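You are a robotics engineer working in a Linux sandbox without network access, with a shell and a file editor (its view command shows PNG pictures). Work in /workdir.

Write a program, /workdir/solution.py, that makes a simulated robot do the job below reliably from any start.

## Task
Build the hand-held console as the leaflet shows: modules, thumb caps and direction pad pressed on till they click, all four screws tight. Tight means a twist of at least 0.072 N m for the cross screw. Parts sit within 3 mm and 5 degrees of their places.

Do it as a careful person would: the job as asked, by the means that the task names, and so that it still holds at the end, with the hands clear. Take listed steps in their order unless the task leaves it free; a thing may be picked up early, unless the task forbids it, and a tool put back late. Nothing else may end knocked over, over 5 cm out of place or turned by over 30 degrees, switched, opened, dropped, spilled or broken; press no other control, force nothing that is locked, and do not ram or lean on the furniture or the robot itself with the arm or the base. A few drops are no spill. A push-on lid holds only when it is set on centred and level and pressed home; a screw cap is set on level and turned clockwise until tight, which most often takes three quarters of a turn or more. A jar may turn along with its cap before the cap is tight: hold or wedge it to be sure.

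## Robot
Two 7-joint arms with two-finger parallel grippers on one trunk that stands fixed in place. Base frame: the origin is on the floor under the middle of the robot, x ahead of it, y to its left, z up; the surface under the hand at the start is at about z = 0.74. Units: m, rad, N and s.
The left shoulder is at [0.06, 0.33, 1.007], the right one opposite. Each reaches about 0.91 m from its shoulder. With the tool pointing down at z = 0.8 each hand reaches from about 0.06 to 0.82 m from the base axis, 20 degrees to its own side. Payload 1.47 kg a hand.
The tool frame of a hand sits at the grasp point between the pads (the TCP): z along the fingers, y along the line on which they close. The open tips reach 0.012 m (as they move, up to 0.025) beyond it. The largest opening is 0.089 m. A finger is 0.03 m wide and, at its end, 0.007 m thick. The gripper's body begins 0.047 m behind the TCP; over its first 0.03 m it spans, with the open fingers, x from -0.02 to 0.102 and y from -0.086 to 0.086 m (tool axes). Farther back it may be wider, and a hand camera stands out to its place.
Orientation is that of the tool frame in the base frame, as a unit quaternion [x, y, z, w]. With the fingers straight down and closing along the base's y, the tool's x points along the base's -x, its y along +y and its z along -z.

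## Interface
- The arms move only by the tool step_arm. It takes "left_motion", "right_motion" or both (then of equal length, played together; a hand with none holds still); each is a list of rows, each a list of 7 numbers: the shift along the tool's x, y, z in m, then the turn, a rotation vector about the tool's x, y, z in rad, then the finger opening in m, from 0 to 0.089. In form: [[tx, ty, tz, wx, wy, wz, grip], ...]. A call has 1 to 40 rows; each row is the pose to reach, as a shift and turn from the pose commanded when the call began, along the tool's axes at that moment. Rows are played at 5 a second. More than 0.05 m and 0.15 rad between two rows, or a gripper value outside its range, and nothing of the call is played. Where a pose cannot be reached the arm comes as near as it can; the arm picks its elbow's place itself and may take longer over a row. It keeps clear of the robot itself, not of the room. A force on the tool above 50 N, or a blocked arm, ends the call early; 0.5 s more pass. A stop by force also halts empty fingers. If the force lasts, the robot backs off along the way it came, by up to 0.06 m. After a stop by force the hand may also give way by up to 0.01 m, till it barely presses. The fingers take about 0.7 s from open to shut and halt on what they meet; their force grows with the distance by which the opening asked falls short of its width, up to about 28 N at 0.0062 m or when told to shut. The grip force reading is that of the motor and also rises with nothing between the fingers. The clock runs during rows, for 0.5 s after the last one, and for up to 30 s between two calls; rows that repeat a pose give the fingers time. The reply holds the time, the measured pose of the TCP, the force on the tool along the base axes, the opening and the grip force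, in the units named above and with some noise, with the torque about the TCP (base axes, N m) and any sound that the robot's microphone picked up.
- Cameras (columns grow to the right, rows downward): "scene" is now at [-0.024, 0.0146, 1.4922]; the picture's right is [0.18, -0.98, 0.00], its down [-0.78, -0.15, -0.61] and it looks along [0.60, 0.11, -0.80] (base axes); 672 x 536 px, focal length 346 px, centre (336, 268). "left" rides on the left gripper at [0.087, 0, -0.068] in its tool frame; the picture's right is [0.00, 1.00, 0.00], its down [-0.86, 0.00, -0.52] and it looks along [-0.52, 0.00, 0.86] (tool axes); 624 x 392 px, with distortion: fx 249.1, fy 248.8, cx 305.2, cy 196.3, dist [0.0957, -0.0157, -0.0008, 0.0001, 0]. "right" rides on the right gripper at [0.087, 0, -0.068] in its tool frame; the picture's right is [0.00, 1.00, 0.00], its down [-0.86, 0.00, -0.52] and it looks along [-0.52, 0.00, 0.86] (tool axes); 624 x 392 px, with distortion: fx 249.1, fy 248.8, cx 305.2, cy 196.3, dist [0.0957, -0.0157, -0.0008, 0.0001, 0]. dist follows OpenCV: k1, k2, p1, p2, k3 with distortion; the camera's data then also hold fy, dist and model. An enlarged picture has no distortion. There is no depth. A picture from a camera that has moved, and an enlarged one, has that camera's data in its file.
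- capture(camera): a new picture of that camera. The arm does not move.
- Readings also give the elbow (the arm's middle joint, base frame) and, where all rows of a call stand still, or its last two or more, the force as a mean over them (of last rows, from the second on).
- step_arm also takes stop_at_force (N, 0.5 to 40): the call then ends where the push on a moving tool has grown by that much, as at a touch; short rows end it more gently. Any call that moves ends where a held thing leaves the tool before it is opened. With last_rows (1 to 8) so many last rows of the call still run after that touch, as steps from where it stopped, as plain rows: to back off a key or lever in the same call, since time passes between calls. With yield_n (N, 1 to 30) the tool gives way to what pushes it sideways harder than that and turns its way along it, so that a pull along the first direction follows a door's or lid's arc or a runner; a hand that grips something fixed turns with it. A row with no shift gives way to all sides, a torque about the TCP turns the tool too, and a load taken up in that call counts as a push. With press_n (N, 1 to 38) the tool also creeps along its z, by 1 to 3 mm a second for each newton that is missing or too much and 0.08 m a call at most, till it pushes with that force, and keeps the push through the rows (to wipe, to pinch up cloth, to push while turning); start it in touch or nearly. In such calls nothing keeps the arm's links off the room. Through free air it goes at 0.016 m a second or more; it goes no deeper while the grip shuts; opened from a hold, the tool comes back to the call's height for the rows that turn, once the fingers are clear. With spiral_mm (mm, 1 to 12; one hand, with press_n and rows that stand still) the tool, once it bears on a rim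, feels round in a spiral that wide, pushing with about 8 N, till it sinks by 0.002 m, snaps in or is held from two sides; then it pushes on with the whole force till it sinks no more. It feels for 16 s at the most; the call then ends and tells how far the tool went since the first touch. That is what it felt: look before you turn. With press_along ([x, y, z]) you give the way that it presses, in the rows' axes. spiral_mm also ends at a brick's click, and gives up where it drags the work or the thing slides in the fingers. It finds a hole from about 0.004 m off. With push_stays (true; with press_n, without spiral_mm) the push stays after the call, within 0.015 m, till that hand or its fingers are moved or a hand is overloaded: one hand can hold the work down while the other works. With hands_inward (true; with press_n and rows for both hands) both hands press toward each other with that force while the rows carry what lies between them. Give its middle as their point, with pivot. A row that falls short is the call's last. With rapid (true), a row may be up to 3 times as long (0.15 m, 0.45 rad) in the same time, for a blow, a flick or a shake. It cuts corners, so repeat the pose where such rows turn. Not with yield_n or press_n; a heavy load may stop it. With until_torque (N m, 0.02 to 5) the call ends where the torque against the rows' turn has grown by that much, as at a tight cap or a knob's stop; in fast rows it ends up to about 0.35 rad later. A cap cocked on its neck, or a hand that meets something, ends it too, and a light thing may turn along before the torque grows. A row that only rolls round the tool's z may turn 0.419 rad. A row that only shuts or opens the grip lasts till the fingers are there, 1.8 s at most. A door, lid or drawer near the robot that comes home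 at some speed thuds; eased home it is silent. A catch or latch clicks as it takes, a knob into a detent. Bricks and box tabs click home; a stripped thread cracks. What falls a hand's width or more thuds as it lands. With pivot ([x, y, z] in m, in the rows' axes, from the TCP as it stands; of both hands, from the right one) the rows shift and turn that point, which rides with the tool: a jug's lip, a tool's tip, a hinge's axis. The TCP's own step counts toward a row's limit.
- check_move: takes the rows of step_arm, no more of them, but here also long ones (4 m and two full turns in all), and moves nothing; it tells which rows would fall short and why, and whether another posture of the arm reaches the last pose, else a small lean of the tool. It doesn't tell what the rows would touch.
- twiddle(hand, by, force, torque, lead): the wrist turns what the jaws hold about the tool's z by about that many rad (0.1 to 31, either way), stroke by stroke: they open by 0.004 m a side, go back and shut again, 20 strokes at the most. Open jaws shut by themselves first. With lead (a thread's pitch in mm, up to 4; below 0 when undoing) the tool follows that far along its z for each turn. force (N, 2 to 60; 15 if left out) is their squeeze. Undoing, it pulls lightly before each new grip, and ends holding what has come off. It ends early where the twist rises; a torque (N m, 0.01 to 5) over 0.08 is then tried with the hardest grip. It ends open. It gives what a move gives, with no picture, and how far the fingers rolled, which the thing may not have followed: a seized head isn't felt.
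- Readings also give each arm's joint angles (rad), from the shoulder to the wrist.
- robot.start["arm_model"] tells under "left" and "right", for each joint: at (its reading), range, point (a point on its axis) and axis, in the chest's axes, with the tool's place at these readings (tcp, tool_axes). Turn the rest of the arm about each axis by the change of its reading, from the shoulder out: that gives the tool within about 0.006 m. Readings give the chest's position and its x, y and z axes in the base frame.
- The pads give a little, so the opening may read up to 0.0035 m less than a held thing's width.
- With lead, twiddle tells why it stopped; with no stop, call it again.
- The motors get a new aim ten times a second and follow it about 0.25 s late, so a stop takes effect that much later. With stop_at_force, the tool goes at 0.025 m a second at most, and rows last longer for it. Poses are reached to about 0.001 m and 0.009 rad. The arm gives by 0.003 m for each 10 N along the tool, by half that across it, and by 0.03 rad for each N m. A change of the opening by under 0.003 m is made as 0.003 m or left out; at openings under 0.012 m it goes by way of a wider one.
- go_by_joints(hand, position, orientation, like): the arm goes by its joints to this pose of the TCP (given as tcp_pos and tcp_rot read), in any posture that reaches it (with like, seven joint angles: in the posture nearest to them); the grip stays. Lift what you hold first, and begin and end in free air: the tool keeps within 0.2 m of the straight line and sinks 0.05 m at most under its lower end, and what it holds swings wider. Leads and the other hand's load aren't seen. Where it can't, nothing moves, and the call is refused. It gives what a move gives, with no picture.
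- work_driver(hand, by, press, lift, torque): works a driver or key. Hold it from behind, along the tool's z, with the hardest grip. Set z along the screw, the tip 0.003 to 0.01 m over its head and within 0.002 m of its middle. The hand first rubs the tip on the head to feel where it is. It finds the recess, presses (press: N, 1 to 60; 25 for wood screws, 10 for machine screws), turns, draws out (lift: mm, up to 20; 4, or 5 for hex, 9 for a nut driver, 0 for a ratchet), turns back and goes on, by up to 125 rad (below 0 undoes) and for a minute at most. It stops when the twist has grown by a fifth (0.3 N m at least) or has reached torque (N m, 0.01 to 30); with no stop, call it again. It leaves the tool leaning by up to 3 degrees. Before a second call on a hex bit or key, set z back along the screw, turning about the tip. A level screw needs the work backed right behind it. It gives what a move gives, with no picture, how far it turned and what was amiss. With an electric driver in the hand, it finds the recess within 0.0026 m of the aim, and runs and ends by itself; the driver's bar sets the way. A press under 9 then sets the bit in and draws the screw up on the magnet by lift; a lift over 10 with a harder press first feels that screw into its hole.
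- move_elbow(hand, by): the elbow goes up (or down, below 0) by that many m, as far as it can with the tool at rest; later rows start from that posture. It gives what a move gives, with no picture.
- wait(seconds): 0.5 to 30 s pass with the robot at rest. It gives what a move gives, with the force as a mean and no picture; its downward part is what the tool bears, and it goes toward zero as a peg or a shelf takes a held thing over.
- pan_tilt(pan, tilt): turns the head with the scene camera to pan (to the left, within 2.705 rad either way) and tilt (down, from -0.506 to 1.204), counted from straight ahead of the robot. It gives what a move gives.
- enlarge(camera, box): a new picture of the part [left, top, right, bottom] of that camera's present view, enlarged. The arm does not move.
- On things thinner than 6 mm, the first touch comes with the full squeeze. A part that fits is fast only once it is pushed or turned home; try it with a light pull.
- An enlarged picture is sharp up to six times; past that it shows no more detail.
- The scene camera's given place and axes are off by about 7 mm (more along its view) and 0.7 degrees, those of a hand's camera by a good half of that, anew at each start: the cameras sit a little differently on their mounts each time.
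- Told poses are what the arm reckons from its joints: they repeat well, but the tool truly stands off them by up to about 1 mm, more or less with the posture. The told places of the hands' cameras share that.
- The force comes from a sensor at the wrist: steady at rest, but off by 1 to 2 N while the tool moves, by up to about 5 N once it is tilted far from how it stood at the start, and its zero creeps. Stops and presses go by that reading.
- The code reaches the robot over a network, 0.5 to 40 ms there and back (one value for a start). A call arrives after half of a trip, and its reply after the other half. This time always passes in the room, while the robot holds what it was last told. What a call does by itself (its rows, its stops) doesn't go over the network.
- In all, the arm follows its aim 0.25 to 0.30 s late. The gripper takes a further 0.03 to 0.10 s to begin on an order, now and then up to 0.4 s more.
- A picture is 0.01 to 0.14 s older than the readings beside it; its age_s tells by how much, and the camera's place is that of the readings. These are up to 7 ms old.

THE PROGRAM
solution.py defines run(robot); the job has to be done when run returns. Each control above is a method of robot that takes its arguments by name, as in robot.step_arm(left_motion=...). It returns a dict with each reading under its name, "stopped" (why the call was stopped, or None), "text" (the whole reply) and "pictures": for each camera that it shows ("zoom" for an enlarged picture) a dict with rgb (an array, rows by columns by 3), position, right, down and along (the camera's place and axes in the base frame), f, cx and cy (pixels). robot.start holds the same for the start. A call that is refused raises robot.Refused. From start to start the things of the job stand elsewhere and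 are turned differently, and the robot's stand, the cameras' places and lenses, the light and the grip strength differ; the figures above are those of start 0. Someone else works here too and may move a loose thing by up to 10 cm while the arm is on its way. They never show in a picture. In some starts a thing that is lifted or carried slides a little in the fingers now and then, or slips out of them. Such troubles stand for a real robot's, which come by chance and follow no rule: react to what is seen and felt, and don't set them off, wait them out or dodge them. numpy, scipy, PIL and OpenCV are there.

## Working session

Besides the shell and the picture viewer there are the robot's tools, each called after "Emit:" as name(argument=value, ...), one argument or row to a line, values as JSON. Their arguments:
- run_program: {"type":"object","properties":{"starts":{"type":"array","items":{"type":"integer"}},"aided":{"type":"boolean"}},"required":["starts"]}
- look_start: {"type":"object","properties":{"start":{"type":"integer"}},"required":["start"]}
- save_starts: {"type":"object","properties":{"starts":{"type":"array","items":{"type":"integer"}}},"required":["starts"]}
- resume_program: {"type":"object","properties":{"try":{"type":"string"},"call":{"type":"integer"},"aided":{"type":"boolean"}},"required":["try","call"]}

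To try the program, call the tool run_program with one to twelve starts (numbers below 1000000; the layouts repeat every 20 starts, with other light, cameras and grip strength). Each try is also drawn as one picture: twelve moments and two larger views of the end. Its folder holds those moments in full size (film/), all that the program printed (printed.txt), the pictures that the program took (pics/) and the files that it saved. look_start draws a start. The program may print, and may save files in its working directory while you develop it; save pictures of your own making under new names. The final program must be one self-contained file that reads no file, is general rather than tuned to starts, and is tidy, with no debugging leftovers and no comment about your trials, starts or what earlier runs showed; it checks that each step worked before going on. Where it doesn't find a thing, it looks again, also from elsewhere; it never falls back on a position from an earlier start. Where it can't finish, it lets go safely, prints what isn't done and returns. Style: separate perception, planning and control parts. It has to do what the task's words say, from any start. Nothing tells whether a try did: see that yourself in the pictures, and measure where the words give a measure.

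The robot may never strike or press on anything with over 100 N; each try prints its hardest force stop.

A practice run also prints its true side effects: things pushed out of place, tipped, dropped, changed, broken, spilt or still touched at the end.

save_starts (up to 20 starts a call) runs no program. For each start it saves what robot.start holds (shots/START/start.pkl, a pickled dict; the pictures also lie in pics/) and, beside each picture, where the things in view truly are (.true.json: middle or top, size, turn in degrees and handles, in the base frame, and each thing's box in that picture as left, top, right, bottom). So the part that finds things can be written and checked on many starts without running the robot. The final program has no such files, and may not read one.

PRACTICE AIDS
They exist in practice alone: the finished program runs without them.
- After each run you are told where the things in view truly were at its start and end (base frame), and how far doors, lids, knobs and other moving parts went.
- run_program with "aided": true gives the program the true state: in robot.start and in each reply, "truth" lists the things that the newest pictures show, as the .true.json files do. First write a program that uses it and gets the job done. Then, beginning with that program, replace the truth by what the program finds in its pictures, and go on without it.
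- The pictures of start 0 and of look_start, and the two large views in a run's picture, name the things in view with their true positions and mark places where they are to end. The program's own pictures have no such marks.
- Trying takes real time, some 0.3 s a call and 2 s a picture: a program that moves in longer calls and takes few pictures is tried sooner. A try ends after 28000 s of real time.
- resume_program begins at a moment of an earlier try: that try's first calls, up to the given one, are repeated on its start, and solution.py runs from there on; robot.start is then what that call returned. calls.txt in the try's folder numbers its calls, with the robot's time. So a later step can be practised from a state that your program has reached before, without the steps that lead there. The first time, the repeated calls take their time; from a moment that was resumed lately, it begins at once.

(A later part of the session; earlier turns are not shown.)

```bash
cd /workdir && cat src/f_control.py
```

```text
# ======================================================================== control

STROKE, MOST_STROKES = 1.5 * np.pi, 12
RUNNING_FORCE, DRIVING_FORCE = 3.5, 7
SNUG_TORQUE, PROOF_TORQUE = 0.06, 0.12


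class Setback(Exception):
    """Something did not go as planned; the step may be tried again."""


class Slip(Setback):
    """A part has left the fingers at about this pose."""

    def __init__(self, shape, pose):
        super().__init__(f"the {shape.name} slipped out of the fingers")
        self.shape, self.pose = shape, pose


class Undone(Exception):
    """A part that had been fitted is no longer in its seat."""

    def __init__(self, step):
        super().__init__(f"the {step.shape.name} is no longer in its place")
        self.step = step


class Camera:
    """Takes enlarged pictures of the place that matters."""

    def __init__(self, robot, name, picture):
        self.robot, self.name = robot, name
        self.focal = float(picture["f"])
        self.centre = np.array([picture["cx"], picture["cy"]])
        self.size = np.array(picture["rgb"].shape[1::-1], float)

    def boxes(self, pose, points, pixel, most):
        """At most so many boxes that cover the points, as near to the wanted pixel size as that allows."""
        local = apply(inverse(pose), points)
        local = local[local[:, 2] > 0.03]
        if not len(local):
            return []
        spots = local[:, :2] / local[:, 2:] * self.focal + self.centre
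        low, high = (np.clip(corner, 0, self.size) for corner in (spots.min(axis=0), spots.max(axis=0)))
        zoom = np.clip(np.median(local[:, 2]) / (self.focal * pixel), 1, 6)
        while True:
            side = self.size / zoom
            counts = np.maximum(np.ceil((high - low - 0.05 * side) / (0.95 * side)), 1).astype(int)
            if counts.prod() <= most or zoom == 1:
                break
            zoom = max(1, zoom * 0.95)
        starts = [np.clip(np.linspace(a, b - s, n) if n > 1 else [(a + b - s) / 2], 0, limit - s)
                  for a, b, s, n, limit in zip(low, high, side, counts, self.size)]
        return [[float(v) for v in (x, y, x + side[0], y + side[1])] for y in starts[1] for x in starts[0]]

    def pictures(self, pose, points, pixel, most):
        return [self.robot.enlarge(camera=self.name, box=box)["pictures"]["zoom"]
                for box in self.boxes(pose, points, pixel, most)]


class Hand:
    """One arm with its gripper and camera. Its pose is reckoned in the same frame as its pictures."""

    def __init__(self, robot, side, room):
        start = robot.start
        self.robot, self.side, self.room = robot, side, room
        self.arm = Kinematics(start["arm_model"][side], frame(np.array(start["chest axes"]).T, start["chest position"]))
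        self.camera = Camera(robot, side, start["pictures"][side])
        self.mount, self.calibrated = np.eye(4), False
        self.bias = np.eye(4)
        self.bench = BENCH
        self.parked = False
        self.load = None
        self.snaps = 0
        self.note(start)
        self.opening = self.width
        self.centre, self.moves = self.reading, 1

    def note(self, reply):
        def reading(name):
            return reply[f"{self.side}_{name}"]
        self.reading = frame(Rotation.from_quat(reading("tcp_rot")).as_matrix(), reading("tcp_pos"))
        self.joints = np.array(reading("joint angles"))
        self.force, self.moment = np.array(reading("force")), np.array(reading("moment"))
        self.width = float(reading("grip_width"))
        self.stopped, self.text = reply.get("stopped"), reply.get("text", "")
        self.snaps += any("snap" in line for line in self.text.splitlines() if line.startswith("heard"))

    def follow(self, expected):
        """Keeps track of where the arm aims. Each move ends a little beside that, by chance, so readings are averaged."""
        miss = untwist(inverse(expected) @ self.reading)
        astray = self.stopped or np.linalg.norm(miss[:3]) > 1.5 * MM or np.linalg.norm(miss[3:]) > 0.02
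        self.moves = 1 if astray else min(self.moves + 1, 5)
        self.centre = expected @ twist(miss / self.moves)

    def unbiased(self, told):
        return frame(self.bias[:3, :3] @ told[:3, :3], told[:3, 3] + self.bias[:3, 3])

    @property
    def pose(self):
        return self.unbiased(self.reading)

    @property
    def aim(self):
        return self.unbiased(self.centre)

    def photograph(self, points, pixel=0.15 * MM, most=1):
        pictures = self.camera.pictures(self.pose @ CAMERA @ self.mount, points, pixel, most)
        views = [View(picture, self.mount) for picture in pictures]
        if not views:
            raise Setback("the place is out of the camera's sight")
        tool = views[0].told @ inverse(CAMERA)
        self.bias = frame(tool[:3, :3] @ self.reading[:3, :3].T, tool[:3, 3] - self.reading[:3, 3])
        for view in views:
            view.covers = [(gripper_solids(self.width), tool)]
        return views

    def outline(self):
        """Points on the gripper and on what it holds, in the tool frame."""
        points = np.r_[BODY, finger_points(max(self.opening, self.width))]
        return points if self.load is None else np.r_[points, apply(self.load.hold, corners_of(self.load.shape))]

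    def lowest_point(self):
        """The height of the finger tips, once the hand has come to rest."""
        self.rest()
        return apply(self.pose, finger_points(self.width))[:, 2].min()

    def check_load(self):
        load = self.load
        if load is not None and (self.width < max(load.width - 3.5 * MM, load.width / 2) or "left the" in (self.stopped or "")):
            self.load = None
            raise Slip(load.shape, self.pose @ load.hold)

    def play(self, steps, openings=None, **options):
        """Plays rows, each a shift and turn from the present aim."""
        openings = openings or [self.opening] * len(steps)
        rows = [[*map(float, step), float(opening)] for step, opening in zip(steps, openings)]
        self.parked = False
        self.note(self.robot.step_arm(**{f"{self.side}_motion": rows}, **options))
        if set(options) - {"stop_at_force"}:
            self.centre, self.moves = self.reading, 1
        elif np.any(steps):
            self.follow(self.centre @ twist(steps[-1]))
        self.check_load()

    def rest(self):
        """Stands still for a moment, which gives a steady force reading."""
        self.play([np.zeros(6)] * 2)
        return self.force

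    def glide(self, target, pace=0.02, **options):
        """Goes straight to the target, by at most `pace` in a row. Tells whether it came there unstopped."""
        while True:
            way = untwist(inverse(self.aim) @ target)
            count = int(max(1, np.ceil(np.linalg.norm(way[:3]) / pace), np.ceil(np.linalg.norm(way[3:]) / 0.12)))
            self.play([way * (k + 1) / count for k in range(min(count, 40))], **options)
            if self.stopped or count <= 40:
                return not self.stopped

    def lift(self, height, pace=3 * MM, **options):
        return self.glide(shift(z=height) @ self.aim, pace, **options)

    def back_off(self, distance, pace):
        self.glide(self.aim @ shift(z=-distance), pace)

    def settle(self, target, points=((0, 0, 0.025),), tolerance=0.2 * MM):
        """Corrects the aim until the given points of the tool are over their places.

        The arm does not answer to very small changes, so each correction is made as a little hop.
        """
        for _ in range(4):
            miss = apply(target, points) - apply(self.aim, points)
            if self.moves > 2 and np.linalg.norm(miss * [1, 1, 0.5], axis=1).max() < tolerance:
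                break
            over = shift(z=2.6 * MM) @ target
            if np.linalg.norm(untwist(inverse(self.aim) @ over)[3:]) > 0.1:
                self.glide(over)
            self.play([untwist(inverse(self.aim) @ pose) for pose in (over, target)], stop_at_force=6)
            if self.stopped:
                raise Setback("the hand met something")

    def set_fingers(self, opening):
        self.opening = float(np.clip(opening, 0, WIDE_OPEN))
        self.play([np.zeros(6)] * 2)

    def close_on(self, width):
        """Closes by small steps, so that a light part is not flicked away, and then squeezes."""
        steps = np.arange(self.opening - 3.1 * MM, max(width, 12 * MM), -3.1 * MM)
        self.opening = max(0.0, width - 8 * MM)
        self.play([np.zeros(6)] * (len(steps) + 2), [*steps, self.opening, self.opening])

    def raised(self, pose):
        """The pose, lifted until the fingers and their load pass over everything on the bench."""
        return shift(z=max(0.0, ABOVE_ALL - apply(pose, self.outline())[:, 2].min())) @ pose

    def rise(self):
        above = self.raised(self.aim)
        if above[2, 3] - self.pose[2, 3] > 0.004:
            self.glide(above, 0.015)

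    def course(self, goal):
        """Postures that lead to the goal clear of the leaflet and of the things on the bench."""
        points, courses = self.outline(), []
        for back, up in ((0, 0), (0, 0.03), (0.05, 0), (0, 0.07), (0.1, 0), (0.06, 0.07), (0.16, 0.03), (0.12, 0.12)):
            stations = [shift(-back * (pose[0, 3] > 0.5), 0, up) @ pose
                        for pose in (self.pose, goal) if up or (back and pose[0, 3] > 0.5)]
            postures = [self.joints]
            for station in stations + [goal]:
                joints = self.arm.solve(station)
                postures += [] if joints is None else self.arm.route(postures[-1], joints)
            if joints is None:
                raise Setback("the arm does not reach there")
            swept = [apply(self.arm.forward(a + (b - a) * s)[0], points)
                     for a, b in zip(postures, postures[1:]) for s in np.linspace(0, 1, 9)]
            gaps, heights = [self.room.gap(at) for at in swept], [at[:, 2].min() for at in swept]
            lack = max(min(0.02, gaps[0] - 0.002, gaps[-1] - 0.002) - min(gaps),
                       min(ABOVE_ALL, heights[0], heights[-1]) - 0.009 - min(heights))
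            courses.append((lack, postures[1:]))
            if lack < 0:
                break
        return min(courses, key=lambda entry: entry[0])[1]

    def swing(self, goal):
        """Goes by the joints to a pose in free air."""
        postures = self.course(goal)
        self.parked = False
        for joints in postures:
            pose = goal if joints is postures[-1] else self.arm.forward(joints)[0]
            told = frame(self.bias[:3, :3].T @ pose[:3, :3], pose[:3, 3] - self.bias[:3, 3])
            try:
                self.note(self.robot.go_by_joints(hand=self.side, position=told[:3, 3].tolist(), like=joints.tolist(),
                                                  orientation=Rotation.from_matrix(told[:3, :3]).as_quat().tolist()))
                self.moves = 1
                self.follow(told)
            except self.robot.Refused:
                self.glide(pose, 0.03, stop_at_force=10)
                if np.linalg.norm(self.pose[:3, 3] - pose[:3, 3]) > 0.005:
                    self.arm.barred.append(goal)
                    raise Setback("the arm finds no way there") from None
            self.check_load()
            if self.stopped:
                raise Setback(f"the arm was stopped ({self.stopped})")

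    def travel(self, target):
        """Rises, crosses over to the target and comes down to it."""
        self.rise()
        above = self.raised(target)
        way = untwist(inverse(self.pose) @ above)
        if np.linalg.norm(way[:3]) < 0.13 and np.linalg.norm(way[3:]) < 0.4:
            self.glide(above, 0.03)
        else:
            self.swing(above)
            self.rest()
        if above[2, 3] - target[2, 3] > 1 * MM and not self.glide(target, 0.01, stop_at_force=5):
            raise Setback("the hand met something on its way down")

    def park(self):
        """Takes the arm out of the other's way and out of the head camera's sight."""
        if not self.parked:
            side = np.sign(self.arm.shoulder[1])
            place = (0.2, side * 0.68, 1.0) if self.load is None else (0.45, side * 0.56, BENCH + 0.1)
            self.travel(self.raised(flat(*place, side * 1.2) @ DOWN))
            self.parked = True

    def feel_down(self, distance, force=3.0, pace=0.6 * MM):
        """Goes down slowly until it touches. Tells whether it did."""
        return not self.lift(-distance, pace, stop_at_force=force)

    def feel_in(self):
        """Feels round in a small spiral until what it holds sinks in, and pushes that on."""
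        self.play([np.zeros(6)] * 7, press_n=14, spiral_mm=2.5)

    def tug(self, free):
        """Pulls lightly at what it holds, given the force that this gave in free air. Tells whether it was caught."""
        self.lift(2.2 * MM)
        pull = free[2] - min(self.force[2], self.rest()[2])
        print("tug", pull)
        if pull > 1.8:
            self.lift(-2.2 * MM, 0.6 * MM)
        return pull > 1.8

    def press(self, forces):
        """Pushes along the tool, harder each time until something snaps, and eases off. Tells whether it snapped."""
        snaps = self.snaps
        for force in forces:
            self.play([np.zeros(6)] * 7, press_n=force, yield_n=1)
            if self.snaps > snaps:
                break
        for lighter in (25, 15, 8, 3, 1):
            if lighter < force:
                self.play([np.zeros(6)] * 5, press_n=lighter, yield_n=1)
        return self.snaps > snaps

    def roll(self, tip, angle, back=0.0, **options):
        """Draws back along the tool, and turns it about the line through the tip of what it holds."""
        count = int(np.ceil(abs(angle) / (0.36 if "rapid" in options else 0.14)))
        turns = np.r_[0, 0, 0, np.linspace(0, angle, count + 1)]
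        self.play([np.r_[0, 0, -back, 0, 0, turn] for turn in turns], pivot=tip.tolist(), **options)

    def drive(self, tip, seated):
        """Turns the screw under the screwdriver's tip, stroke by stroke. Tells whether it has become tight.

        The press is light until the tip is near the height `seated`. It gives up where the screw stops sinking.
        """
        sense = np.sign(self.arm.forward(self.joints)[2][6] @ self.pose[:3, 2])
        self.roll(tip, -STROKE / 2 - sense * self.joints[6], rapid=True)
        idle, heights = self.moment, []
        for _ in range(MOST_STROKES):
            force = RUNNING_FORCE if heights and heights[-1] > 2.5 * MM else DRIVING_FORCE
            self.roll(tip, STROKE, press_n=force, until_torque=SNUG_TORQUE)
            if self.stopped:
                return "torque" in self.stopped and self.bears_twist(tip, idle)
            heights.append(apply(self.pose, tip)[2] - seated)
            stalled = len(heights) > 3 and heights[-1] > heights[-4] - 0.5 * MM
            if stalled or not -7 * MM < heights[-1] < min(heights) + 1.2 * MM:
                break
            self.roll(tip, -STROKE, back=4.5 * MM + 0.6 * MM * force, rapid=True)
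        return False

    def bears_twist(self, tip, idle):
        """Turns the pressed screwdriver on by little steps, giving way to what pushes its tip aside.

        Tells whether the screw holds against the proof torque, given the moment that the wrist read in free air.
        """
        relief, twists = np.zeros(3), [0.0]
        for _ in range(16):
            self.play([np.r_[relief, 0, 0, 0.04]] * 4, press_n=DRIVING_FORCE + 1, pivot=tip.tolist())
            twists.append((idle - self.moment) @ self.pose[:3, :3] @ unit(tip))
            if np.mean(twists[-2:]) > PROOF_TORQUE:
                print("twists", np.array(twists) * 1e3)
                return True
            relief = np.cross(UP, self.moment - idle) @ self.pose[:3, :3] * [4 * MM, 4 * MM, 0]
        return False

    def withdraw(self):
        """Draws straight back from what the fingers have let go of, and rises."""
        self.back_off(0.012, 3 * MM)
        self.rise()

    def let_go(self, opening):
        self.load = None
        self.set_fingers(opening)


class Load:
    """A part between the fingers: its pose in the tool frame, the opening that it gives, and how it was taken."""

    def __init__(self, shape, hold, width, grip=None, source=None):
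        self.shape, self.hold, self.width, self.grip, self.source = shape, hold, width, grip, source
```

```bash
cd /workdir && ./ev 076_start133 40 200; cat sm ev ln | head -40
```

```text
342:> to_relay way 1.99 left w29 gcost 0.60 to (400.0 196.0 740.0 yaw 30.0 tilt 0.0)
375: best_turn main board [319..] (400.1 196.3 739.6 yaw 30.0 tilt 0.2) q0.92 s459 rating 0.92
376:> to_seat way 0.29 left w29 gcost 0.00 to (342.9 -55.9 752.1 yaw -89.9 tilt 0.2)
413:CHECKPOINT 4 call 357
414:TASK 5 fit the amplifier module
419:> find_on_bench amplifier module [463s]
433: best_turn amplifier module [369] (450.1 -101.7 739.0 yaw 110.2 tilt 0.4) q1.00 s108 rating 1.00
434:> to_seat way 1.23 right w7 gcost 0.00 to (342.0 -89.7 755.4 yaw -89.7 tilt 0.2)
487:setback: the console is no longer where it was
521: RT amplifier module [443..] (473.2 36.4 747.7 yaw -152.5 tilt 4.7) q0.73 s476 rating 0.73
527: RT amplifier module [452..] (473.4 36.5 747.5 yaw -152.2 tilt 3.4) q0.89 s576 rating 0.89
528:> to_seat way 17.62 right w7 gcost 0.00 to (340.9 -93.8 755.0 yaw -89.7 tilt 0.1)
529:> look_over_bench [612s]
537:> to_relay way 36.02 right w7 gcost 1.83 odd tilt 30 rest 2 to (352.0 132.0 740.0 yaw -120.0 tilt 0.0)
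563:setback: the console is no longer where it was
597: best_turn amplifier module [527] (350.0 132.8 739.6 yaw -120.1 tilt 0.2) q1.00 s108 rating 1.00
598:> to_seat way 1.14 right w7 gcost 0.00 to (340.9 -93.7 754.9 yaw -89.7 tilt 0.1)
626:setback: the console is no longer where it was
660: best_turn amplifier module [583] (350.8 131.6 739.6 yaw -120.4 tilt 0.1) q1.00 s108 rating 1.00
661:> to_seat way 1.14 right w7 gcost 0.00 to (340.9 -93.8 755.1 yaw -89.7 tilt 0.0)
689:setback: the console is no longer where it was
723: best_turn amplifier module [639] (349.9 131.5 739.4 yaw -119.8 tilt 0.2) q1.00 s108 rating 1.00
724:> to_seat way 1.14 right w7 gcost 0.00 to (340.8 -93.7 755.0 yaw -89.6 tilt 0.0)
753:setback: the console is no longer where it was
787: best_turn amplifier module [696] (350.8 131.7 739.6 yaw -120.5 tilt 0.1) q1.00 s108 rating 1.00
788:> to_seat way 1.14 right w7 gcost 0.00 to (341.0 -93.8 754.8 yaw -89.7 tilt 0.0)
805:setback: the fingers met something beside the amplifier module
828: best_turn amplifier module [726] (350.8 131.9 739.5 yaw -120.5 tilt 0.1) q1.00 s108 rating 1.00
829:> to_seat way 3.14 right w7 gcost 0.00 to (341.0 -93.6 755.2 yaw -89.7 tilt 0.0)
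847:setback: the fingers met something beside the amplifier module
870: best_turn amplifier module [757] (350.9 131.7 739.5 yaw -120.5 tilt 0.1) q1.00 s108 rating 1.00
871:> to_seat way 5.14 right w7 gcost 0.00 to (340.9 -93.7 755.1 yaw -89.7 tilt 0.0)
872:> look_over_bench [840s]
879:> to_relay way 1.58 left w24 gcost 0.00 to (464.0 -100.0 740.0 yaw -150.0 tilt 0.0)
918: best_turn amplifier module [803] (465.4 -99.6 739.1 yaw -150.3 tilt 0.1) q1.00 s108 rating 1.00
919:> to_seat way 1.04 right w7 gcost 0.00 to (340.9 -93.7 755.1 yaw -89.7 tilt 0.0)
941:setback: the console is no longer where it was
975: best_turn amplifier module [853] (422.5 178.9 740.1 yaw -119.8 tilt 0.1) q1.00 s108 rating 1.00
976:> to_seat way 1.15 right w7 gcost 0.00 to (340.7 -93.7 755.1 yaw -89.7 tilt 0.0)
1004:setback: the console is no longer where it was
#!/bin/bash
# sm RUN : one-line-per-task summary
grep -n "TASK\|CHECK\|setback\|short by\|^seated\|^tug\|^gauge\|^crown\|^head at\|^driven\|REFUSED\|Error" $(ls -d runs/$1*)/log.txt | cut -c1-85 | sed 's/  */ /g; s/^[0-9]*:short by/sb/; s/^[0-9]*:CHECKPOINT [0-9]* call/ck/; s/^[0-9]*:seated [a-z ]*\[ *\([-0-9.]*\) *\([-0-9.]*\) *\([-0-9.]*\).*\]/seat \1 \2 \3/; s/fit the //; s/^[0-9]*:tug \(.....\).*/tug \1/; s/^[0-9]*:gauge \(.....\).*/g \1/; s/:TASK/:T/; s/^[0-9]*:head at/head/; s/^[0-9]*:driven/driven/; s/tighten a screw/tighten/; s/setback: /!/' | tr '\n' ';' | sed 's/;\([0-9]*:T \)/\n\1/g' | tail -${2:-30}; echo
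#!/bin/bash
# ev RUN [n]: events of drop tests
grep -n "TASK\|setback\|DROP\|recognise_tumbled\|^> to_\|Error\|^> find_fallen\|^> find_on\|best_turn\|^> look_over\|CHECKP" $(ls -d runs/$1*)/log.txt | sed 's/  */ /g; s/recognise_tumbled/RT/; s/ moved.*//; s/\[\([0-9]*\),[^]]*\]/[\1..]/' | cut -c1-${3:-150} | tail -${2:-60}
#!/bin/bash
# ln RUN from to [width] : compact full log lines
sed -n "$2,$3p" $(ls -d runs/$1*)/log.txt | sed 's/  */ /g; s/ r[0-9.]* / /; s/{.stop_at_force.: \([0-9.]*\)}/sf\1/; s/ tilt 0.0//; s/\[ /[/g; s/ \]/]/g; s/stopped in row \([0-9]*\).*/STOP\1/; s/.pivot.: \[[^]]*\],* *//; s/.press_n.: /pn/; s/.until_torque.: /ut/; s/0\. 0\. 0\. 0\. 0\. 0\./0/' | cut -c1-${4:-170}
```

```bash
cd /workdir && sed -n 150,420p src/e_planning.py
```

```text
    def __init__(self, x, y, tips, yaw, width, play=12, edge=0, lean=0.0, roll=0.0, axle=None, risk=0.0, bearing=False,
                 shortfall=3.6):
        self.tips, self.width, self.bearing, self.shortfall = tips * MM, width * MM, bearing, shortfall * MM
        self.rest, self.leeway = np.eye(4), max(1.2 * MM, 3.2 * MM - self.tips)
        self.opening = min(WIDE_OPEN, self.width + play * MM)
        self.cost = risk + 2 * float(np.hypot(lean, roll))
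        tool = (flat(x * MM, y * MM, 0, yaw) @ DOWN @ turn_y(lean) @ turn_x(roll)
                @ shift(-edge * MM, 0, -finger_reach(self.width)))
        lack = self.tips - apply(tool, np.r_[finger_points(self.width), finger_points(self.opening)])[:, 2].min()
        aside = 0.0 if axle is None else (axle * MM - lack) * np.tan(roll)
        self.tool = shift(z=lack) @ turn_z(yaw) @ shift(y=aside) @ turn_z(-yaw) @ tool

    def footprint(self):
        """Points of the part's frame that the fingers sweep or lean over, with a margin."""
        ys = np.linspace(self.width / 2, self.opening / 2 + 0.0095, 12)
        return apply(self.tool, [(x, side * y, finger_reach(self.width) - back) for x in np.linspace(-0.017, 0.017, 24)
                                 for y in ys for side in (-1, 1) for back in (0, 0, 0.012)])


class OddGrip(Grip):
    """A grip on a part that has fallen. It is laid down as near to its proper attitude as the hand can lean
    while the gripper's body keeps the given headroom over the bench."""

    ATTITUDES = np.array([DOWN @ turn_y(lean) @ turn_x(roll)
                          for lean in np.arange(-25, 37) * 0.03 for roll in np.arange(-4, 5) * 0.08])

    def __init__(self, shape, tool, width, opening, bite, cost, headroom):
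        self.tool, self.width, self.opening, self.bearing = tool, width, opening, False
        self.leeway, self.shortfall = max(1.2 * MM, bite - 2 * MM), min(7 * MM, 0.65 * width)
        hold, ups = inverse(tool), self.ATTITUDES[:, 2, :3].T
        part, fingers, body = ((points @ ups).min(axis=0) for points in (apply(hold, shape.hull), finger_points(opening), BODY))
        floors = np.minimum(part, fingers - 0.5 * MM)
        misses = np.abs(np.arccos(np.clip((hold @ shape.own)[:3, 2] @ ups, -1, 1)) - tilt_of(shape.own))
        costs = 3 * misses + 10 * np.clip(misses - 1.3, 0, 0.6) + 80 * (part - floors) + 0.4 * np.arccos(-ups[2])
        costs[body - floors < headroom + 0.5 * MM] = np.inf
        best = np.argmin(costs)
        laid = self.ATTITUDES[best] @ hold
        self.rest = turn_z(-yaw_of(laid)) @ shift(*-apply(laid, shape.middle)[:2], -floors[best]) @ laid
        self.cost = cost + costs[best]


def approaches(shape, pose, walls):
    """Tool frames at the part's middle whose fingers close on opposite faces of it, nearly so, or along given walls."""
    body = pose @ shape.own
    body, turns = (body, (0, np.pi / 2)) if shape.body.period else (spun(body, UP), np.arange(6) * np.pi / 6)
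    lines = [body[:3, 2]] + [(body @ turn_z(turn))[:3, 1] for turn in turns]
    lines = [line for line in lines if abs(line[2]) < 0.65]
    lines += [unit([*unit(line[:2]), np.sign(line[2]) * max(0.15, abs(line[2]) - 0.3)]) for line in lines if abs(line[2]) > 0.25]
    lines += [wall for wall in walls if all(abs(wall @ line) < 0.995 for line in lines)]
    for line, lean in itertools.product(lines + [-line for line in lines], (-0.52, -0.42, -0.2, 0, 0.3, 0.6, 0.88, 1.0, 1.07)):
        down = unit(line * line[2] - UP)
        yield frame(np.c_[np.cross(line, down), line, down], apply(pose, shape.middle)) @ turn_y(lean)


def pinches(points):
    """Where the fingers' ends may go to pinch a part whose points are given along the tool's axes, from its middle.

    Each comes as a cost, the middle between the ends, the width, and how far inside the pads the part is met.
    """
    nearest, side = points[:, 2].min(), np.abs(points[:, 0]).max()
    edges = np.unique(np.round(np.linspace(-1, 1, 9) * min(0.02, 0.0105 + 0.3 * side), 3))
    for edge, depth in itertools.product(edges, np.arange(nearest + 3 * MM, min(8 * MM, nearest + 0.034), 1.25 * MM)):
        inside = np.minimum(0.015 - np.abs(points[:, 0] - edge), depth - points[:, 2])
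        sure, near = points[inside > 2 * MM], points[inside > -1.5 * MM, 1]
        if len(sure) < 6 or np.ptp(near) > np.ptp(sure[:, 1]) + 1 * MM:
            continue
        faces = sure[:, 1].min(), sure[:, 1].max()
        met = [(inside > 2 * MM) & (np.abs(points[:, 1] - face) < 0.3 * MM) for face in faces]
        first, second = (points[contact].mean(axis=0) * [1, 0, 1] for contact in met)
        width, bite = faces[1] - faces[0], min(inside[contact].max() for contact in met)
        skew = np.linalg.norm(first - second) / max(width, 1 * MM)
        if 4 * MM < width < WIDE_OPEN - 0.008 and skew < 0.9:
            cost = max(4 * skew, 14 * skew - 4) + 50 * np.linalg.norm(first + second) + 300 * max(0.0, 5 * MM - bite) + 5 * abs(edge)
            yield cost, (edge, np.mean(faces), depth), width, bite


def either_way(x, y, tips, yaw, width, play=12, leans=(0,), edge=9, risk=0.0):
    """A grip with the camera on one side or the other. A leaning one takes the part near the lower finger corner."""
    return [Grip(x, y, tips, yaw + turn, width, play, -edge * np.sign(lean), lean, risk=risk)
            for turn in (0, np.pi) for lean in leans]


def looking_at(point, distance, yaw, slant=0.0):
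    """The tool's pose at which the camera has the point a little above the middle of its picture.

    Without a slant the camera is right over the point; with one it stands off to the tool's x.
    """
    rot = turn_z(yaw) @ DOWN @ turn_y(CAMERA_LEAN - 0.17 - slant)
    sight = (rot @ CAMERA)[:3, :3] @ [0, -np.sin(0.17), np.cos(0.17)]
    return frame(rot[:3, :3], np.asarray(point) - distance * sight - rot[:3, :3] @ CAMERA[:3, 3])


def spread_out(poses, count):
    """Some of the poses, as differently turned as can be."""
    turns = Rotation.from_matrix([pose[:3, :3] for pose in poses])
    axes = np.array([pose[:3, 2] for pose in poses])
    nearest, chosen = np.full(len(poses), np.inf), [0]
    while len(chosen) < min(count, len(poses)):
        last = chosen[-1]
        other = (turns * turns[last].inv()).magnitude() + np.linalg.norm(axes - axes[last], axis=1)
        nearest = np.minimum(nearest, other)
        chosen.append(int(np.argmax(nearest)))
    return [poses[k] for k in chosen]


def free_places(survey, room, size, margin, yaws):
    """Level poses at which a thing of this size stands on bare bench, with the room left round each."""
    places = np.stack(np.meshgrid(np.arange(0.28, 0.68, 0.008), np.arange(-0.3, 0.45, 0.008)), axis=-1).reshape(-1, 2)
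    radius = min(size[1] / 2, 0.014)
    xs, ys = (np.linspace(radius - s / 2, s / 2 - radius, int(s / 0.012) + 1) for s in size[:2])
    spots = np.array([(x, y, 0) for x in xs for y in ys])
    for yaw in yaws:
        spare = room[survey.plan.cells(places[:, None] + apply(turn_z(yaw), spots)[:, :2])].min(axis=1) - radius
        yield yaw, places[spare > margin], spare[spare > margin]


def relay_places(survey, shape, pose, shoulders):
    """Free places for a part that both hands reach, the best first."""
    room = survey.room(without=[(shape, pose)])
    found = []
    for yaw, places, spare in free_places(survey, room, shape.size, 0.012, np.radians(np.arange(0, 180, 30))):
        reach = np.linalg.norm(places[:, None] - np.array(shoulders)[:, :2], axis=2)
        cost = (10 * np.clip(np.maximum(reach - 0.58, 0.36 - reach), 0, None).sum(axis=1)
                + 30 * np.clip(0.045 - spare, 0, None) + 0.5 * np.linalg.norm(places - pose[:2, 3], axis=1)
                + 20 * np.clip(survey.front_edge() + 0.06 + shape.radius / 2 - places[:, 0], 0, None))
        if len(places):
            found += [(cost.min(), flat(*places[np.argmin(cost)], survey.height, yaw + turn)) for turn in (0, np.pi)]
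    return sorted(found, key=lambda entry: entry[0])


def work_spot(survey, seen_at, shoulders):
    """Where the back shell is best built on: within reach of the nearer hand for sure, and of both if possible."""
    room = survey.room(without=[(BACK, seen_at)])
    near, far = sorted(shoulders, key=lambda shoulder: np.linalg.norm(shoulder - seen_at[:3, 3]))
    best = np.inf, seen_at
    here = [(yaw_of(seen_at), seen_at[None, :2, 3], np.array([0.03]))]
    options = free_places(survey, room, BACK.size, 0.012, yaw_of(seen_at) + np.radians(np.arange(-90, 90, 10)))
    for moved, (yaw, places, spare) in enumerate(itertools.chain(here, options)):
        if not len(places):
            continue
        corners, ends = (places[:, None] + apply(turn_z(yaw), points)[:, :2]
                         for points in (corners_of(BACK)[::2], [(-0.086, 0, 0), (0.086, 0, 0)]))
        first, second = np.linalg.norm(corners - near[:2], axis=2), np.linalg.norm(ends - far[:2], axis=2)
        cost = (40 * np.clip(np.maximum(first - 0.68, 0.29 - first), 0, None).max(axis=1)
                + np.clip(15 * np.maximum(second - 0.65, 0.33 - second).max(axis=1), 0, 0.9) + 0.5 * second.max(axis=1)
                + 20 * np.clip(survey.front_edge() + 0.05 - corners[..., 0].min(axis=1), 0, None)
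                + 30 * np.clip(0.032 - spare, 0, None) + 0.05 * abs(wrap(yaw - yaw_of(seen_at))) + 0.1 * bool(moved))
        if cost.min() < best[0]:
            best = cost.min(), flat(*places[np.argmin(cost)], seen_at[2, 3], yaw)
    return best[1]

# ======================================================================== planning: the steps of the leaflet

QUARTER = np.pi / 2
LEANS = (0, 0.3, -0.3, 0.6, -0.6)


class Step:
    """One part and its seat in the console.

    `guide` is the fitted part that the seat belongs to, `entry` the height over the seat at which the part
    first meets it, and `slack` the height up to which a part that has come to rest counts as gone in. A part that
    clicks home has a `crown`, the point on its top where it may be pressed, and the `forces` that it takes while
    it is held. A `snug` one has to be felt into its sockets.
    """

    def __init__(self, shape, seat, guide, grips, entry, slack=2.0, crown=None, forces=(), snug=False):
        self.shape, self.seat, self.guide, self.grips = shape, shift(*np.array(seat) * MM), guide, grips
        self.entry, self.slack, self.forces, self.snug = entry * MM, slack * MM, forces, snug
        self.crown = None if crown is None else np.array(crown) * MM

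    def seats(self):
        """The poses in the console that the part may be brought to."""
        return [seat @ inverse(self.shape.own) for seat in equivalents(self.shape.body, self.seat, 24)]


def two_ways(tips, along_y, along_x, **slants):
    return either_way(0, 0, tips, 0, along_y, **slants) + either_way(0, 0, tips, QUARTER, along_x, **slants)


def screw_grips(leans, turns=(0,), skews=(0,)):
    """Grips on a lying screw's head, near a finger corner. Fingers that come askew turn the screw as they close."""
    grips = []
    for turn, skew, lean in itertools.product(turns, skews, leans):
        tips, edge = (-0.2, 3 / np.tan(2 * lean) - 14.5 * np.sign(lean)) if lean else (0.9, -11.5)
        grips += [Grip(0, 0, tips, turn + skew, 9, 10 - 16 * abs(roll) + 4 * abs(skew), edge, lean, roll, 4.7, 2 * abs(skew),
                       shortfall=6.6 if lean else 3.6) for roll in ((0,) if skew else (0, 0.12, -0.12))]
    return grips


END_TO_END = [Grip(-3, 0, 0.9, side * QUARTER + skew, 13, 9, edge, risk=2.5 + 2 * abs(skew), shortfall=6.6)
              for side in (-1, 1) for skew in np.arange(-3, 4) * 0.12 for edge in (-12.7, 12.7)]
ROLLS = (0, 0.15, -0.15, 0.27, -0.27, 0.38, -0.38)
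BY_THE_NECK = [Grip(15, 0, 2 - 3 * abs(roll), 0, 28.5, 10.5 - 10 * abs(roll), roll=roll, axle=12.3) for roll in ROLLS]
BY_THE_SHAFT = [Grip(x, 0, 1.7 - 3 * abs(roll), yaw, 6, 8, lean=lean, roll=roll, axle=11.3 + x / 15.5, risk=1 - x / 30)
                for x in (-22, -45) for yaw in (0, np.pi) for roll in ROLLS for lean in (0, 0.3, -0.3) if not (lean and roll)]
BY_THE_FINS = [Grip(0, 0, 7.6, yaw, 20, bearing=True) for yaw in (0, np.pi)]
BY_THE_CAPACITORS = [Grip(-0.7, 3, 7.6, yaw, 6.9, bearing=True) for yaw in (0, np.pi)]
INNER_STEPS = [
    *(Step(SPEAKER, (x, -31, 3), BACK, [Grip(0, 0, 3.8, 0, 28)], 4) for x in (-57.5, 57.5)),
    Step(BATTERY, (0, 7, 3), BACK, two_ways(3.8, 36, 60), 4),
    Step(BOARD, (0, 4, 13), BACK, either_way(86, -16, 15, QUARTER, 28.6), 7),
    Step(AMPLIFIER, (33.15, 4, 15.8), BOARD, BY_THE_CAPACITORS, 6, 3.5, (0, 0, 14.4), (18, 26, 34), True),
    Step(PROCESSOR, (-23.75, 4, 15.8), BOARD, BY_THE_FINS, 6, 3.5, (0, 0, 14.6), (18, 26, 34), True),
    Step(SCREEN, (0, 4, 31.5), BOARD, either_way(0, 0, 1, 0, 58), 5),
    Step(FRONT, (0, 0, 14), BACK, either_way(0, -39, 21.5, 0, 32, 16), 26, 4.5),
]
SCREW_STEPS = [Step(LYING_SCREW, (x, y, 48.2), FRONT, screw_grips([0]), 3.3, 1.3) for x, y in SCREW_HOLES]
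OUTER_STEPS = [
    Step(PAD, (-86, -12, 35.3), FRONT, [Grip(0, 0, 9, 0, 27)], 7, 3.5, (0, 0, 14), (10, 19)),
    *(Step(CAP, (x, 23, 36), FRONT, [Grip(0, 0, 10.5, 0, 19)], 9, 4, (0, 0, 15), (6, 11)) for x in (-86, 86)),
]
LOOSE_GRIPS = {
    BACK: either_way(0, -53.5, 4.5, 0, 3, 20) + either_way(0, 53.5, 4.5, 0, 3, 14),
    SPEAKER: [Grip(0, 0, 1.5, 0, 28, edge=-9 * np.sign(lean), lean=lean) for lean in LEANS],
    BATTERY: two_ways(1.5, 36, 60, leans=LEANS),
    BOARD: [grip for yaw in (QUARTER, QUARTER - 0.7, QUARTER + 0.7)
            for grip in either_way(86, -16, 15, yaw, 28.6, leans=LEANS, edge=4)]
    + [grip for x, y in SCREEN_POSTS for yaw in (0, QUARTER)
       for grip in either_way(x, y, 10.5, yaw, 9, leans=LEANS, risk=1.0)],
    AMPLIFIER: two_ways(1.5, 34, 24, leans=LEANS),
    PROCESSOR: two_ways(1.5, 40, 40, leans=LEANS),
    SCREEN: either_way(0, 0, 1, 0, 58, leans=LEANS, edge=13),
    FRONT: either_way(0, -39, 12, 0, 32, 16, leans=LEANS) + either_way(0, 43, 12, 0, 24, 16, leans=LEANS),
    PAD: [Grip(0, 0, 6, 0, 27, edge=-9 * np.sign(lean), lean=lean) for lean in LEANS],
    CAP: [Grip(0, 0, 6, 0, 19, edge=-9 * np.sign(lean), lean=lean) for lean in LEANS],
    LYING_SCREW: screw_grips(LEANS + (0.8, -0.8), (0, np.pi), (0, 0.45, -0.45, 0.85, -0.85)) + END_TO_END,
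    LYING_DRIVER: BY_THE_NECK + BY_THE_SHAFT,
}
PLATE = 42 * MM
BUTTON_TOPS = [np.array((x, y, 32)) * MM for x, y in BUTTONS]
FROM_BEHIND = shift(z=74.5 * MM) @ turn_x(np.pi)
HANDLE_WIDTH = 32 * MM


def tip_of(load):
    """The held screwdriver's tip in the tool frame."""
    return apply(load.hold @ LYING_DRIVER.own, (0, 0, DRIVER_TIP))


class Console:
    """Where the console stands and what has been fitted so far."""

    def __init__(self):
        self.pose = None
        self.fitted = []

    def blockers(self, but=None):
        return [(shape.solids, self.pose @ seat) for shape, seat in self.fitted if shape is not but]

    def seat_of(self, part):
        return next(seat for shape, seat in self.fitted if shape is part)

    def pose_of(self, part):
        return self.pose @ self.seat_of(part)

    def gap(self, points):
        """How far the points are from the console and from all that stands out of it."""
        outline = np.array([box(0, 0, 0.24, 0.11, 0, 0.051)])
        return np.inf if self.pose is None else float(clearances(points, outline, self.pose).min())

    def beneath(self, pose, margin=0.0):
        """Whether the console stands under this place, or within the margin of it."""
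        return self.gap([(*pose[:2, 3], BENCH + 0.025)]) < margin

    def clearances(self, points):
        """How far each point is from the fitted parts."""
        if self.gap(points) > 0.01:
            return np.full(len(points), 0.01)
        return np.min([np.full(len(points), 0.01)] + [clearances(points, *blocker) for blocker in self.blockers()], axis=0)
```

```bash
cd /workdir && ./ln 076_start133 434 490 190; sed -n 420,470p src/e_planning.py; grep -n "BOARD\b\|AMPLIFIER\|PROCESSOR" src/b_models.py
```

```text
> to_seat way 1.23 right w7 gcost 0.00 to (342.0 -89.7 755.4 yaw -89.7 tilt 0.2)
> pick amplifier module way 1.23 right w7 gcost 0.00 to (342.0 -89.7 755.4 yaw -89.7 tilt 0.2) [472s]
 #370 t446 go_b r [0.59 0.19 0.04 2.27 -0.02 0.67 1.87] p [429. -56.7 818.7] F [0. -0.8 -0.4] M [100. 0. 0.] w88.9 g0 
 #371 t448 step r 2x[0 18.9] p [429.2 -56.8 819.] F [-0.3 -0.8 -0.4] M [120. -50. 0.] w18.5 g0 
 track amplifier module [372] (450.0 -101.6 739.1 yaw 110.3 tilt 0.1) q0.98 s106 moved [0.13 0.09 0.08 0.97 -0.78 1.77]
 #373 t449 step r 1x[0.06 -0.06 -13.19 0. 0. 0. 18.9] p [429.4 -57.1 832.3] F [-0.4 -0.9 -0.4] M [130. -60. -10.] w18.5 g0 
 #374 t450 step r 2x[50.67 -0.53 0.37 -5.5 -5.2 -3.93 18.9] p [447.1 -104. 832.3] F [-0.6 -0.6 -0.2] M [80. -80. -10.] w18.5 g0 
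 #375 t452 step r 5x[0.1 -0.05 40.35 0.33 -0.53 0.33 18.9] sf5 p [447.3 -104.6 792.1] F [-0.2 -0.7 -0.3] M [110. -40. 0.] w18.5 g0 
 settle_fit amplifier module [372, 376] (450.0 -101.5 738.9 yaw 110.1 tilt 0.2) q0.93 s164 moved [0.05 -0.01 -0.19 -4.4 -1.92 -3.44]
 settle_fit amplifier module [376] (449.8 -101.7 738.9 yaw 109.9 tilt 0.2) q0.93 s63 moved [-0.08 0.23 0.07 0.19 1.62 -2.76]
 #377 t455 step r 12x[-0.03 0.16 17.55 3.7 -1.83 3.58 18.9] sf3.5 p [447.7 -104.5 774.1] F [-0.1 -0.6 -0.5] M [100. -10. 0.] w18.5 g0 
 #378 t456 step r 9x[0.01 0.01 3.5 0. 0. 0. 18.9] sf1.5 p [448. -104.4 774.] F [-0.5 -0.7 0.] M [90. -50. 0.] w18.5 g0 STOP3
 #379 t457 step r 2x[0 18.9] p [448. -104.4 774.] F [-0.4 -0.7 0.] M [100. -40. 0.] w18.5 g0 
 #380 t459 step r 4x[0 0.] p [447.9 -104.4 774.] F [-0.3 -0.9 -0.5] M [140. -40. 0.] w6.8 g26 
 #381 t460 step r 4x[-0.04 -0.01 -6. 0. 0. 0. 0.] sf8 p [447.8 -104.3 780.] F [-0.4 -0.5 -0.5] M [70. -60. 0.] w6.8 g26 
> note_taken amplifier module (450.0 -101.5 740.0 yaw 110.1 tilt 0.2) [480s]
 #382 t462 step r 5x[-0.37 -0.1 -60.04 0. 0. 0. 0.] p [446.9 -104.9 840.6] F [-0.1 -0.9 -0.7] M [140. -10. 0.] w6.8 g26 
> offer right amplifier module (33.1 4.0 15.8 yaw -0.0) [481s]
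 #383 t466 go_b r [0.59 -0.23 -0.02 2.69 -0.02 0.68 -1.] p [344.6 -149.4 840.] F [-0.3 -0.8 -0.4] M [110. -30. 0.] w6.8 g25 
 #384 t467 step r 2x[0 0.] p [344.7 -149.4 840.] F [0.1 -0.8 -0.4] M [130. 30. 0.] w6.8 g25 
 held_fit amplifier module [385] (342.8 -148.2 806.0 yaw -89.5 tilt 1.1) q0.79 s46 moved [2.25 -0.13 0.28 -15.48 -5.61 -3.11]
 track main board [386, 387] (343.1 -56.4 751.8 yaw -89.9) q0.94 s226 moved [-0.08 1.32 -0.74 -0.57 -0.25 -3.07]
 #388 t468 step r 2x[58.44 1.47 -0.1 18.71 4.29 7.18 0.] p [345.3 -90.7 839.4] F [-0.4 -0.7 -0.5] M [110. -50. 0.] w6.8 g25 
 #389 t470 step r 5x[-0.21 0.73 40.14 -0.53 -0.93 -1.08 0.] sf5 p [345.8 -91.4 800.] F [-0.2 -0.6 -0.5] M [90. -20. 0.] w6.8 g26 
 held_fit amplifier module [390] (343.3 -90.0 765.7 yaw -89.4 tilt 0.5) q0.84 s49 moved [-0.24 -0.13 0.31 -1.96 8.37 -12.05]
 settle_fit main board [386, 387, 391, 392] (343.2 -56.4 752.1 yaw -89.9 tilt 0.1) q0.91 s355 moved [-0.01 0.04 0.21 0.4 1.88 -0.75]
> lower right amplifier module (346.4 -90.6 788.1 yaw 89.3 tilt 179.1) [493s]
 #393 t472 step r 2x[0 0.] p [346. -91.3 800.3] F [-0.3 -0.7 -0.5] M [110. -40. 0.] w6.8 g26 
 #394 t472 step r 2x[0.33 -0.01 2.09 1.17 -6.39 11.96 0.] sf6 p [346.3 -90.8 798.] F [-0.3 -0.7 -0.3] M [100. -40. 0.] w6.8 g26 
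 #395 t474 step r 18x[0.05 0.16 10.37 0. 0. 0. 0.] sf3.0 p [346.1 -91.1 797.2] F [-0.4 -0.7 0.] M [100. -70. 0.] w6.8 g26 STOP3
 #396 t476 step r 7x[0 0.] {pn18, 'yield_n': 1} p [346.9 -87.7 794.3] F [-0.3 0. 16.4] M [-40. 0. -20.] w6.8 g26 
 #397 t477 step r 5x[0 0.] {pn15, 'yield_n': 1} p [346.8 -87.7 794.3] F [-0.3 -0.2 16.7] M [-70. 0. 0.] w6.8 g26 
 #398 t479 step r 5x[0 0.] {pn8, 'yield_n': 1} p [346.2 -88.7 794.1] F [-0.9 -0.5 9.7] M [20. -90. 0.] w6.8 g25 
 #399 t480 step r 5x[0 0.] {pn3, 'yield_n': 1} p [345.8 -89. 794.2] F [1.1 -0.4 3.3] M [80. -110. 20.] w6.8 g26 
 #400 t482 step r 5x[0 0.] {pn1, 'yield_n': 1} p [344.4 -89.8 794.3] F [0.4 -1.5 0.5] M [80. -80. -10.] w6.8 g26 
 #401 t483 step r 2x[0 0.] p [344.4 -89.5 794.3] F [-0.1 -1. -0.3] M [120. -60. 0.] w6.8 g26 
short by 5.17
 #402 t500 step r 7x[0 0.] {pn14, 'spiral_mm': 2.5} p [346.6 -89.6 794.1] F [0.4 1.4 4.4] M [170. -90. -50.] w6.8 g25 the right tool went since the first touch: [0.0017, -0.0005, -0.0001] 
 #403 t501 step r 2x[0 0.] p [346.6 -89.6 794.1] F [0.4 1.3 4.4] M [140. -90. -30.] w6.8 g26 
short by 4.97
 #404 t503 step r 7x[0 0.] {pn18, 'yield_n': 1} p [346.7 -89. 793.6] F [-1.9 -1.2 19.1] M [-100. -70. 0.] w6.8 g26 
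 #405 t505 step r 7x[0 0.] {pn26, 'yield_n': 1} p [346.6 -88.6 793.4] F [0. 0.2 25.8] M [-200. -100. 40.] w6.8 g26 
 #406 t507 step r 7x[0 0.] {pn34, 'yield_n': 1} p [346.3 -88.2 793.1] F [0.2 1.5 32.6] M [-270. -100. -20.] w6.8 g26 
 #407 t508 step r 5x[0 0.] {pn25, 'yield_n': 1} p [346.2 -88.4 793.2] F [1.7 1.7 24.5] M [-110. -120. -10.] w6.8 g26 
 #408 t510 step r 5x[0 0.] {pn15, 'yield_n': 1} p [345.9 -88.7 793.3] F [0.7 -0.9 16.1] M [-100. -210. 40.] w6.8 g26 
 #409 t512 step r 5x[0 0.] {pn8, 'yield_n': 1} p [345.4 -89.4 793.6] F [0. -0.6 9.1] M [0. -190. 20.] w6.8 g26 
 #410 t513 step r 5x[0 0.] {pn3, 'yield_n': 1} p [344.8 -90.1 793.8] F [-0.7 0.3 3.3] M [110. -120. 10.] w6.8 g26 
 #411 t515 step r 5x[0 0.] {pn1, 'yield_n': 1} p [344.1 -90.6 793.5] F [-0.3 -0.7 -0.1] M [140. -90. -10.] w6.8 g26 
> offer right amplifier module (33.1 4.0 15.8 yaw -0.0) [539s]
 #412 t516 step r 4x[-1.27 -0.62 -47.11 0. 0. 0. 0.] p [344. -90.4 841.5] F [-0.4 -0.9 -1.1] M [130. -70. 0.] w6.8 g26 
 #413 t517 step r 3x[-60.22 1.68 2.23 1.17 20.79 0.83 0.] p [344.9 -150.7 839.8] F [-0.5 -1.1 -1.4] M [150. -70. -10.] w6.8 g26 
 held_fit amplifier module [414] (341.9 -153.7 805.0 yaw -91.2 tilt 10.9) q0.89 s48 moved [2.27 -0.16 0.92 -0.99 -187.42 18.74]
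 track main board [415, 416] (349.0 -62.2 752.1 yaw -86.7 tilt 0.2) q0.23 s53 moved [5.81 5.79 0.09 3.41 0.07 56.22]
setback: the console is no longer where it was
> take_stock [545s]
> clear_hands [545s]
> lay_aside right [545s]
        return np.min([np.full(len(points), 0.01)] + [clearances(points, *blocker) for blocker in self.blockers()], axis=0)

    def hides(self, part, pose, eye):
        """The share of a loose part that the console hides from the eye."""
        if not self.beneath(pose, 0.07):
            return 0.0
        points = apply(pose, part.walls[::len(part.walls) // 40 | 1]) + 2 * MM * UP
        return float(np.any([hidden(points, eye, *blocker) for blocker in self.blockers()], axis=0).mean())

    def admits(self, part, pose, play):
        """Whether a loose part can lie at this pose: not sunk into the bench or the console, and not a fitted look-alike."""
        points, middle = apply(pose, part.walls[::len(part.walls) // 90 | 1]), apply(pose, part.middle)
        taken = [apply(self.pose @ seat, spot) for shape, seat in self.fitted
                 for spot in [shape.middle] * (shape is part.body) + BUTTON_TOPS * (shape is BOARD and part is SCREW)]
        return (all(np.linalg.norm(spot - middle) > 0.008 for spot in taken) and points[:, 2].min() > BENCH - 3 * MM - play
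                and np.mean(self.clearances(points) < -play) < 0.15)

    def leaves_be(self, part, pose):
        """Whether a part at this pose lies as it was laid out: level, and on the bench or on its trestles."""
        return near_level(part, pose) and pose[2, 3] < BENCH + part.rests.max() + 5 * MM and not self.beneath(pose)

    def remove(self, step):
        self.fitted = [(shape, seat) for shape, seat in self.fitted if not np.allclose(seat, step.seat)]

    def top_shell(self):
        return FRONT if any(shape is FRONT for shape, _ in self.fitted) else BACK

    def correct(self, part, seen_at):
        self.pose = seen_at @ inverse(self.seat_of(part))


class Way:
    """A way to move a part: by which hand and grip, from which of its like poses, to where and at what cost."""

    def __init__(self, cost=np.inf, hand=None, grip=None, start=None, goal=None):
        self.cost, self.hand, self.grip, self.start, self.goal = cost, hand, grip, start, goal


def cheapest(ways):
    return min(ways, key=lambda way: way.cost, default=Way())


class Planner:
    """Chooses hands, grips and places to look from."""

    def __init__(self, hands, room, console):
        self.hands, self.room, self.console = hands, room, console
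        self.failed_grasps = []

    def viewpoint(self, point, distance, hands):
        """A hand and a pose from which its camera looks down on the point."""
151:BOARD = Shape(
197:PROCESSOR = Shape(
205:AMPLIFIER = Shape(
```

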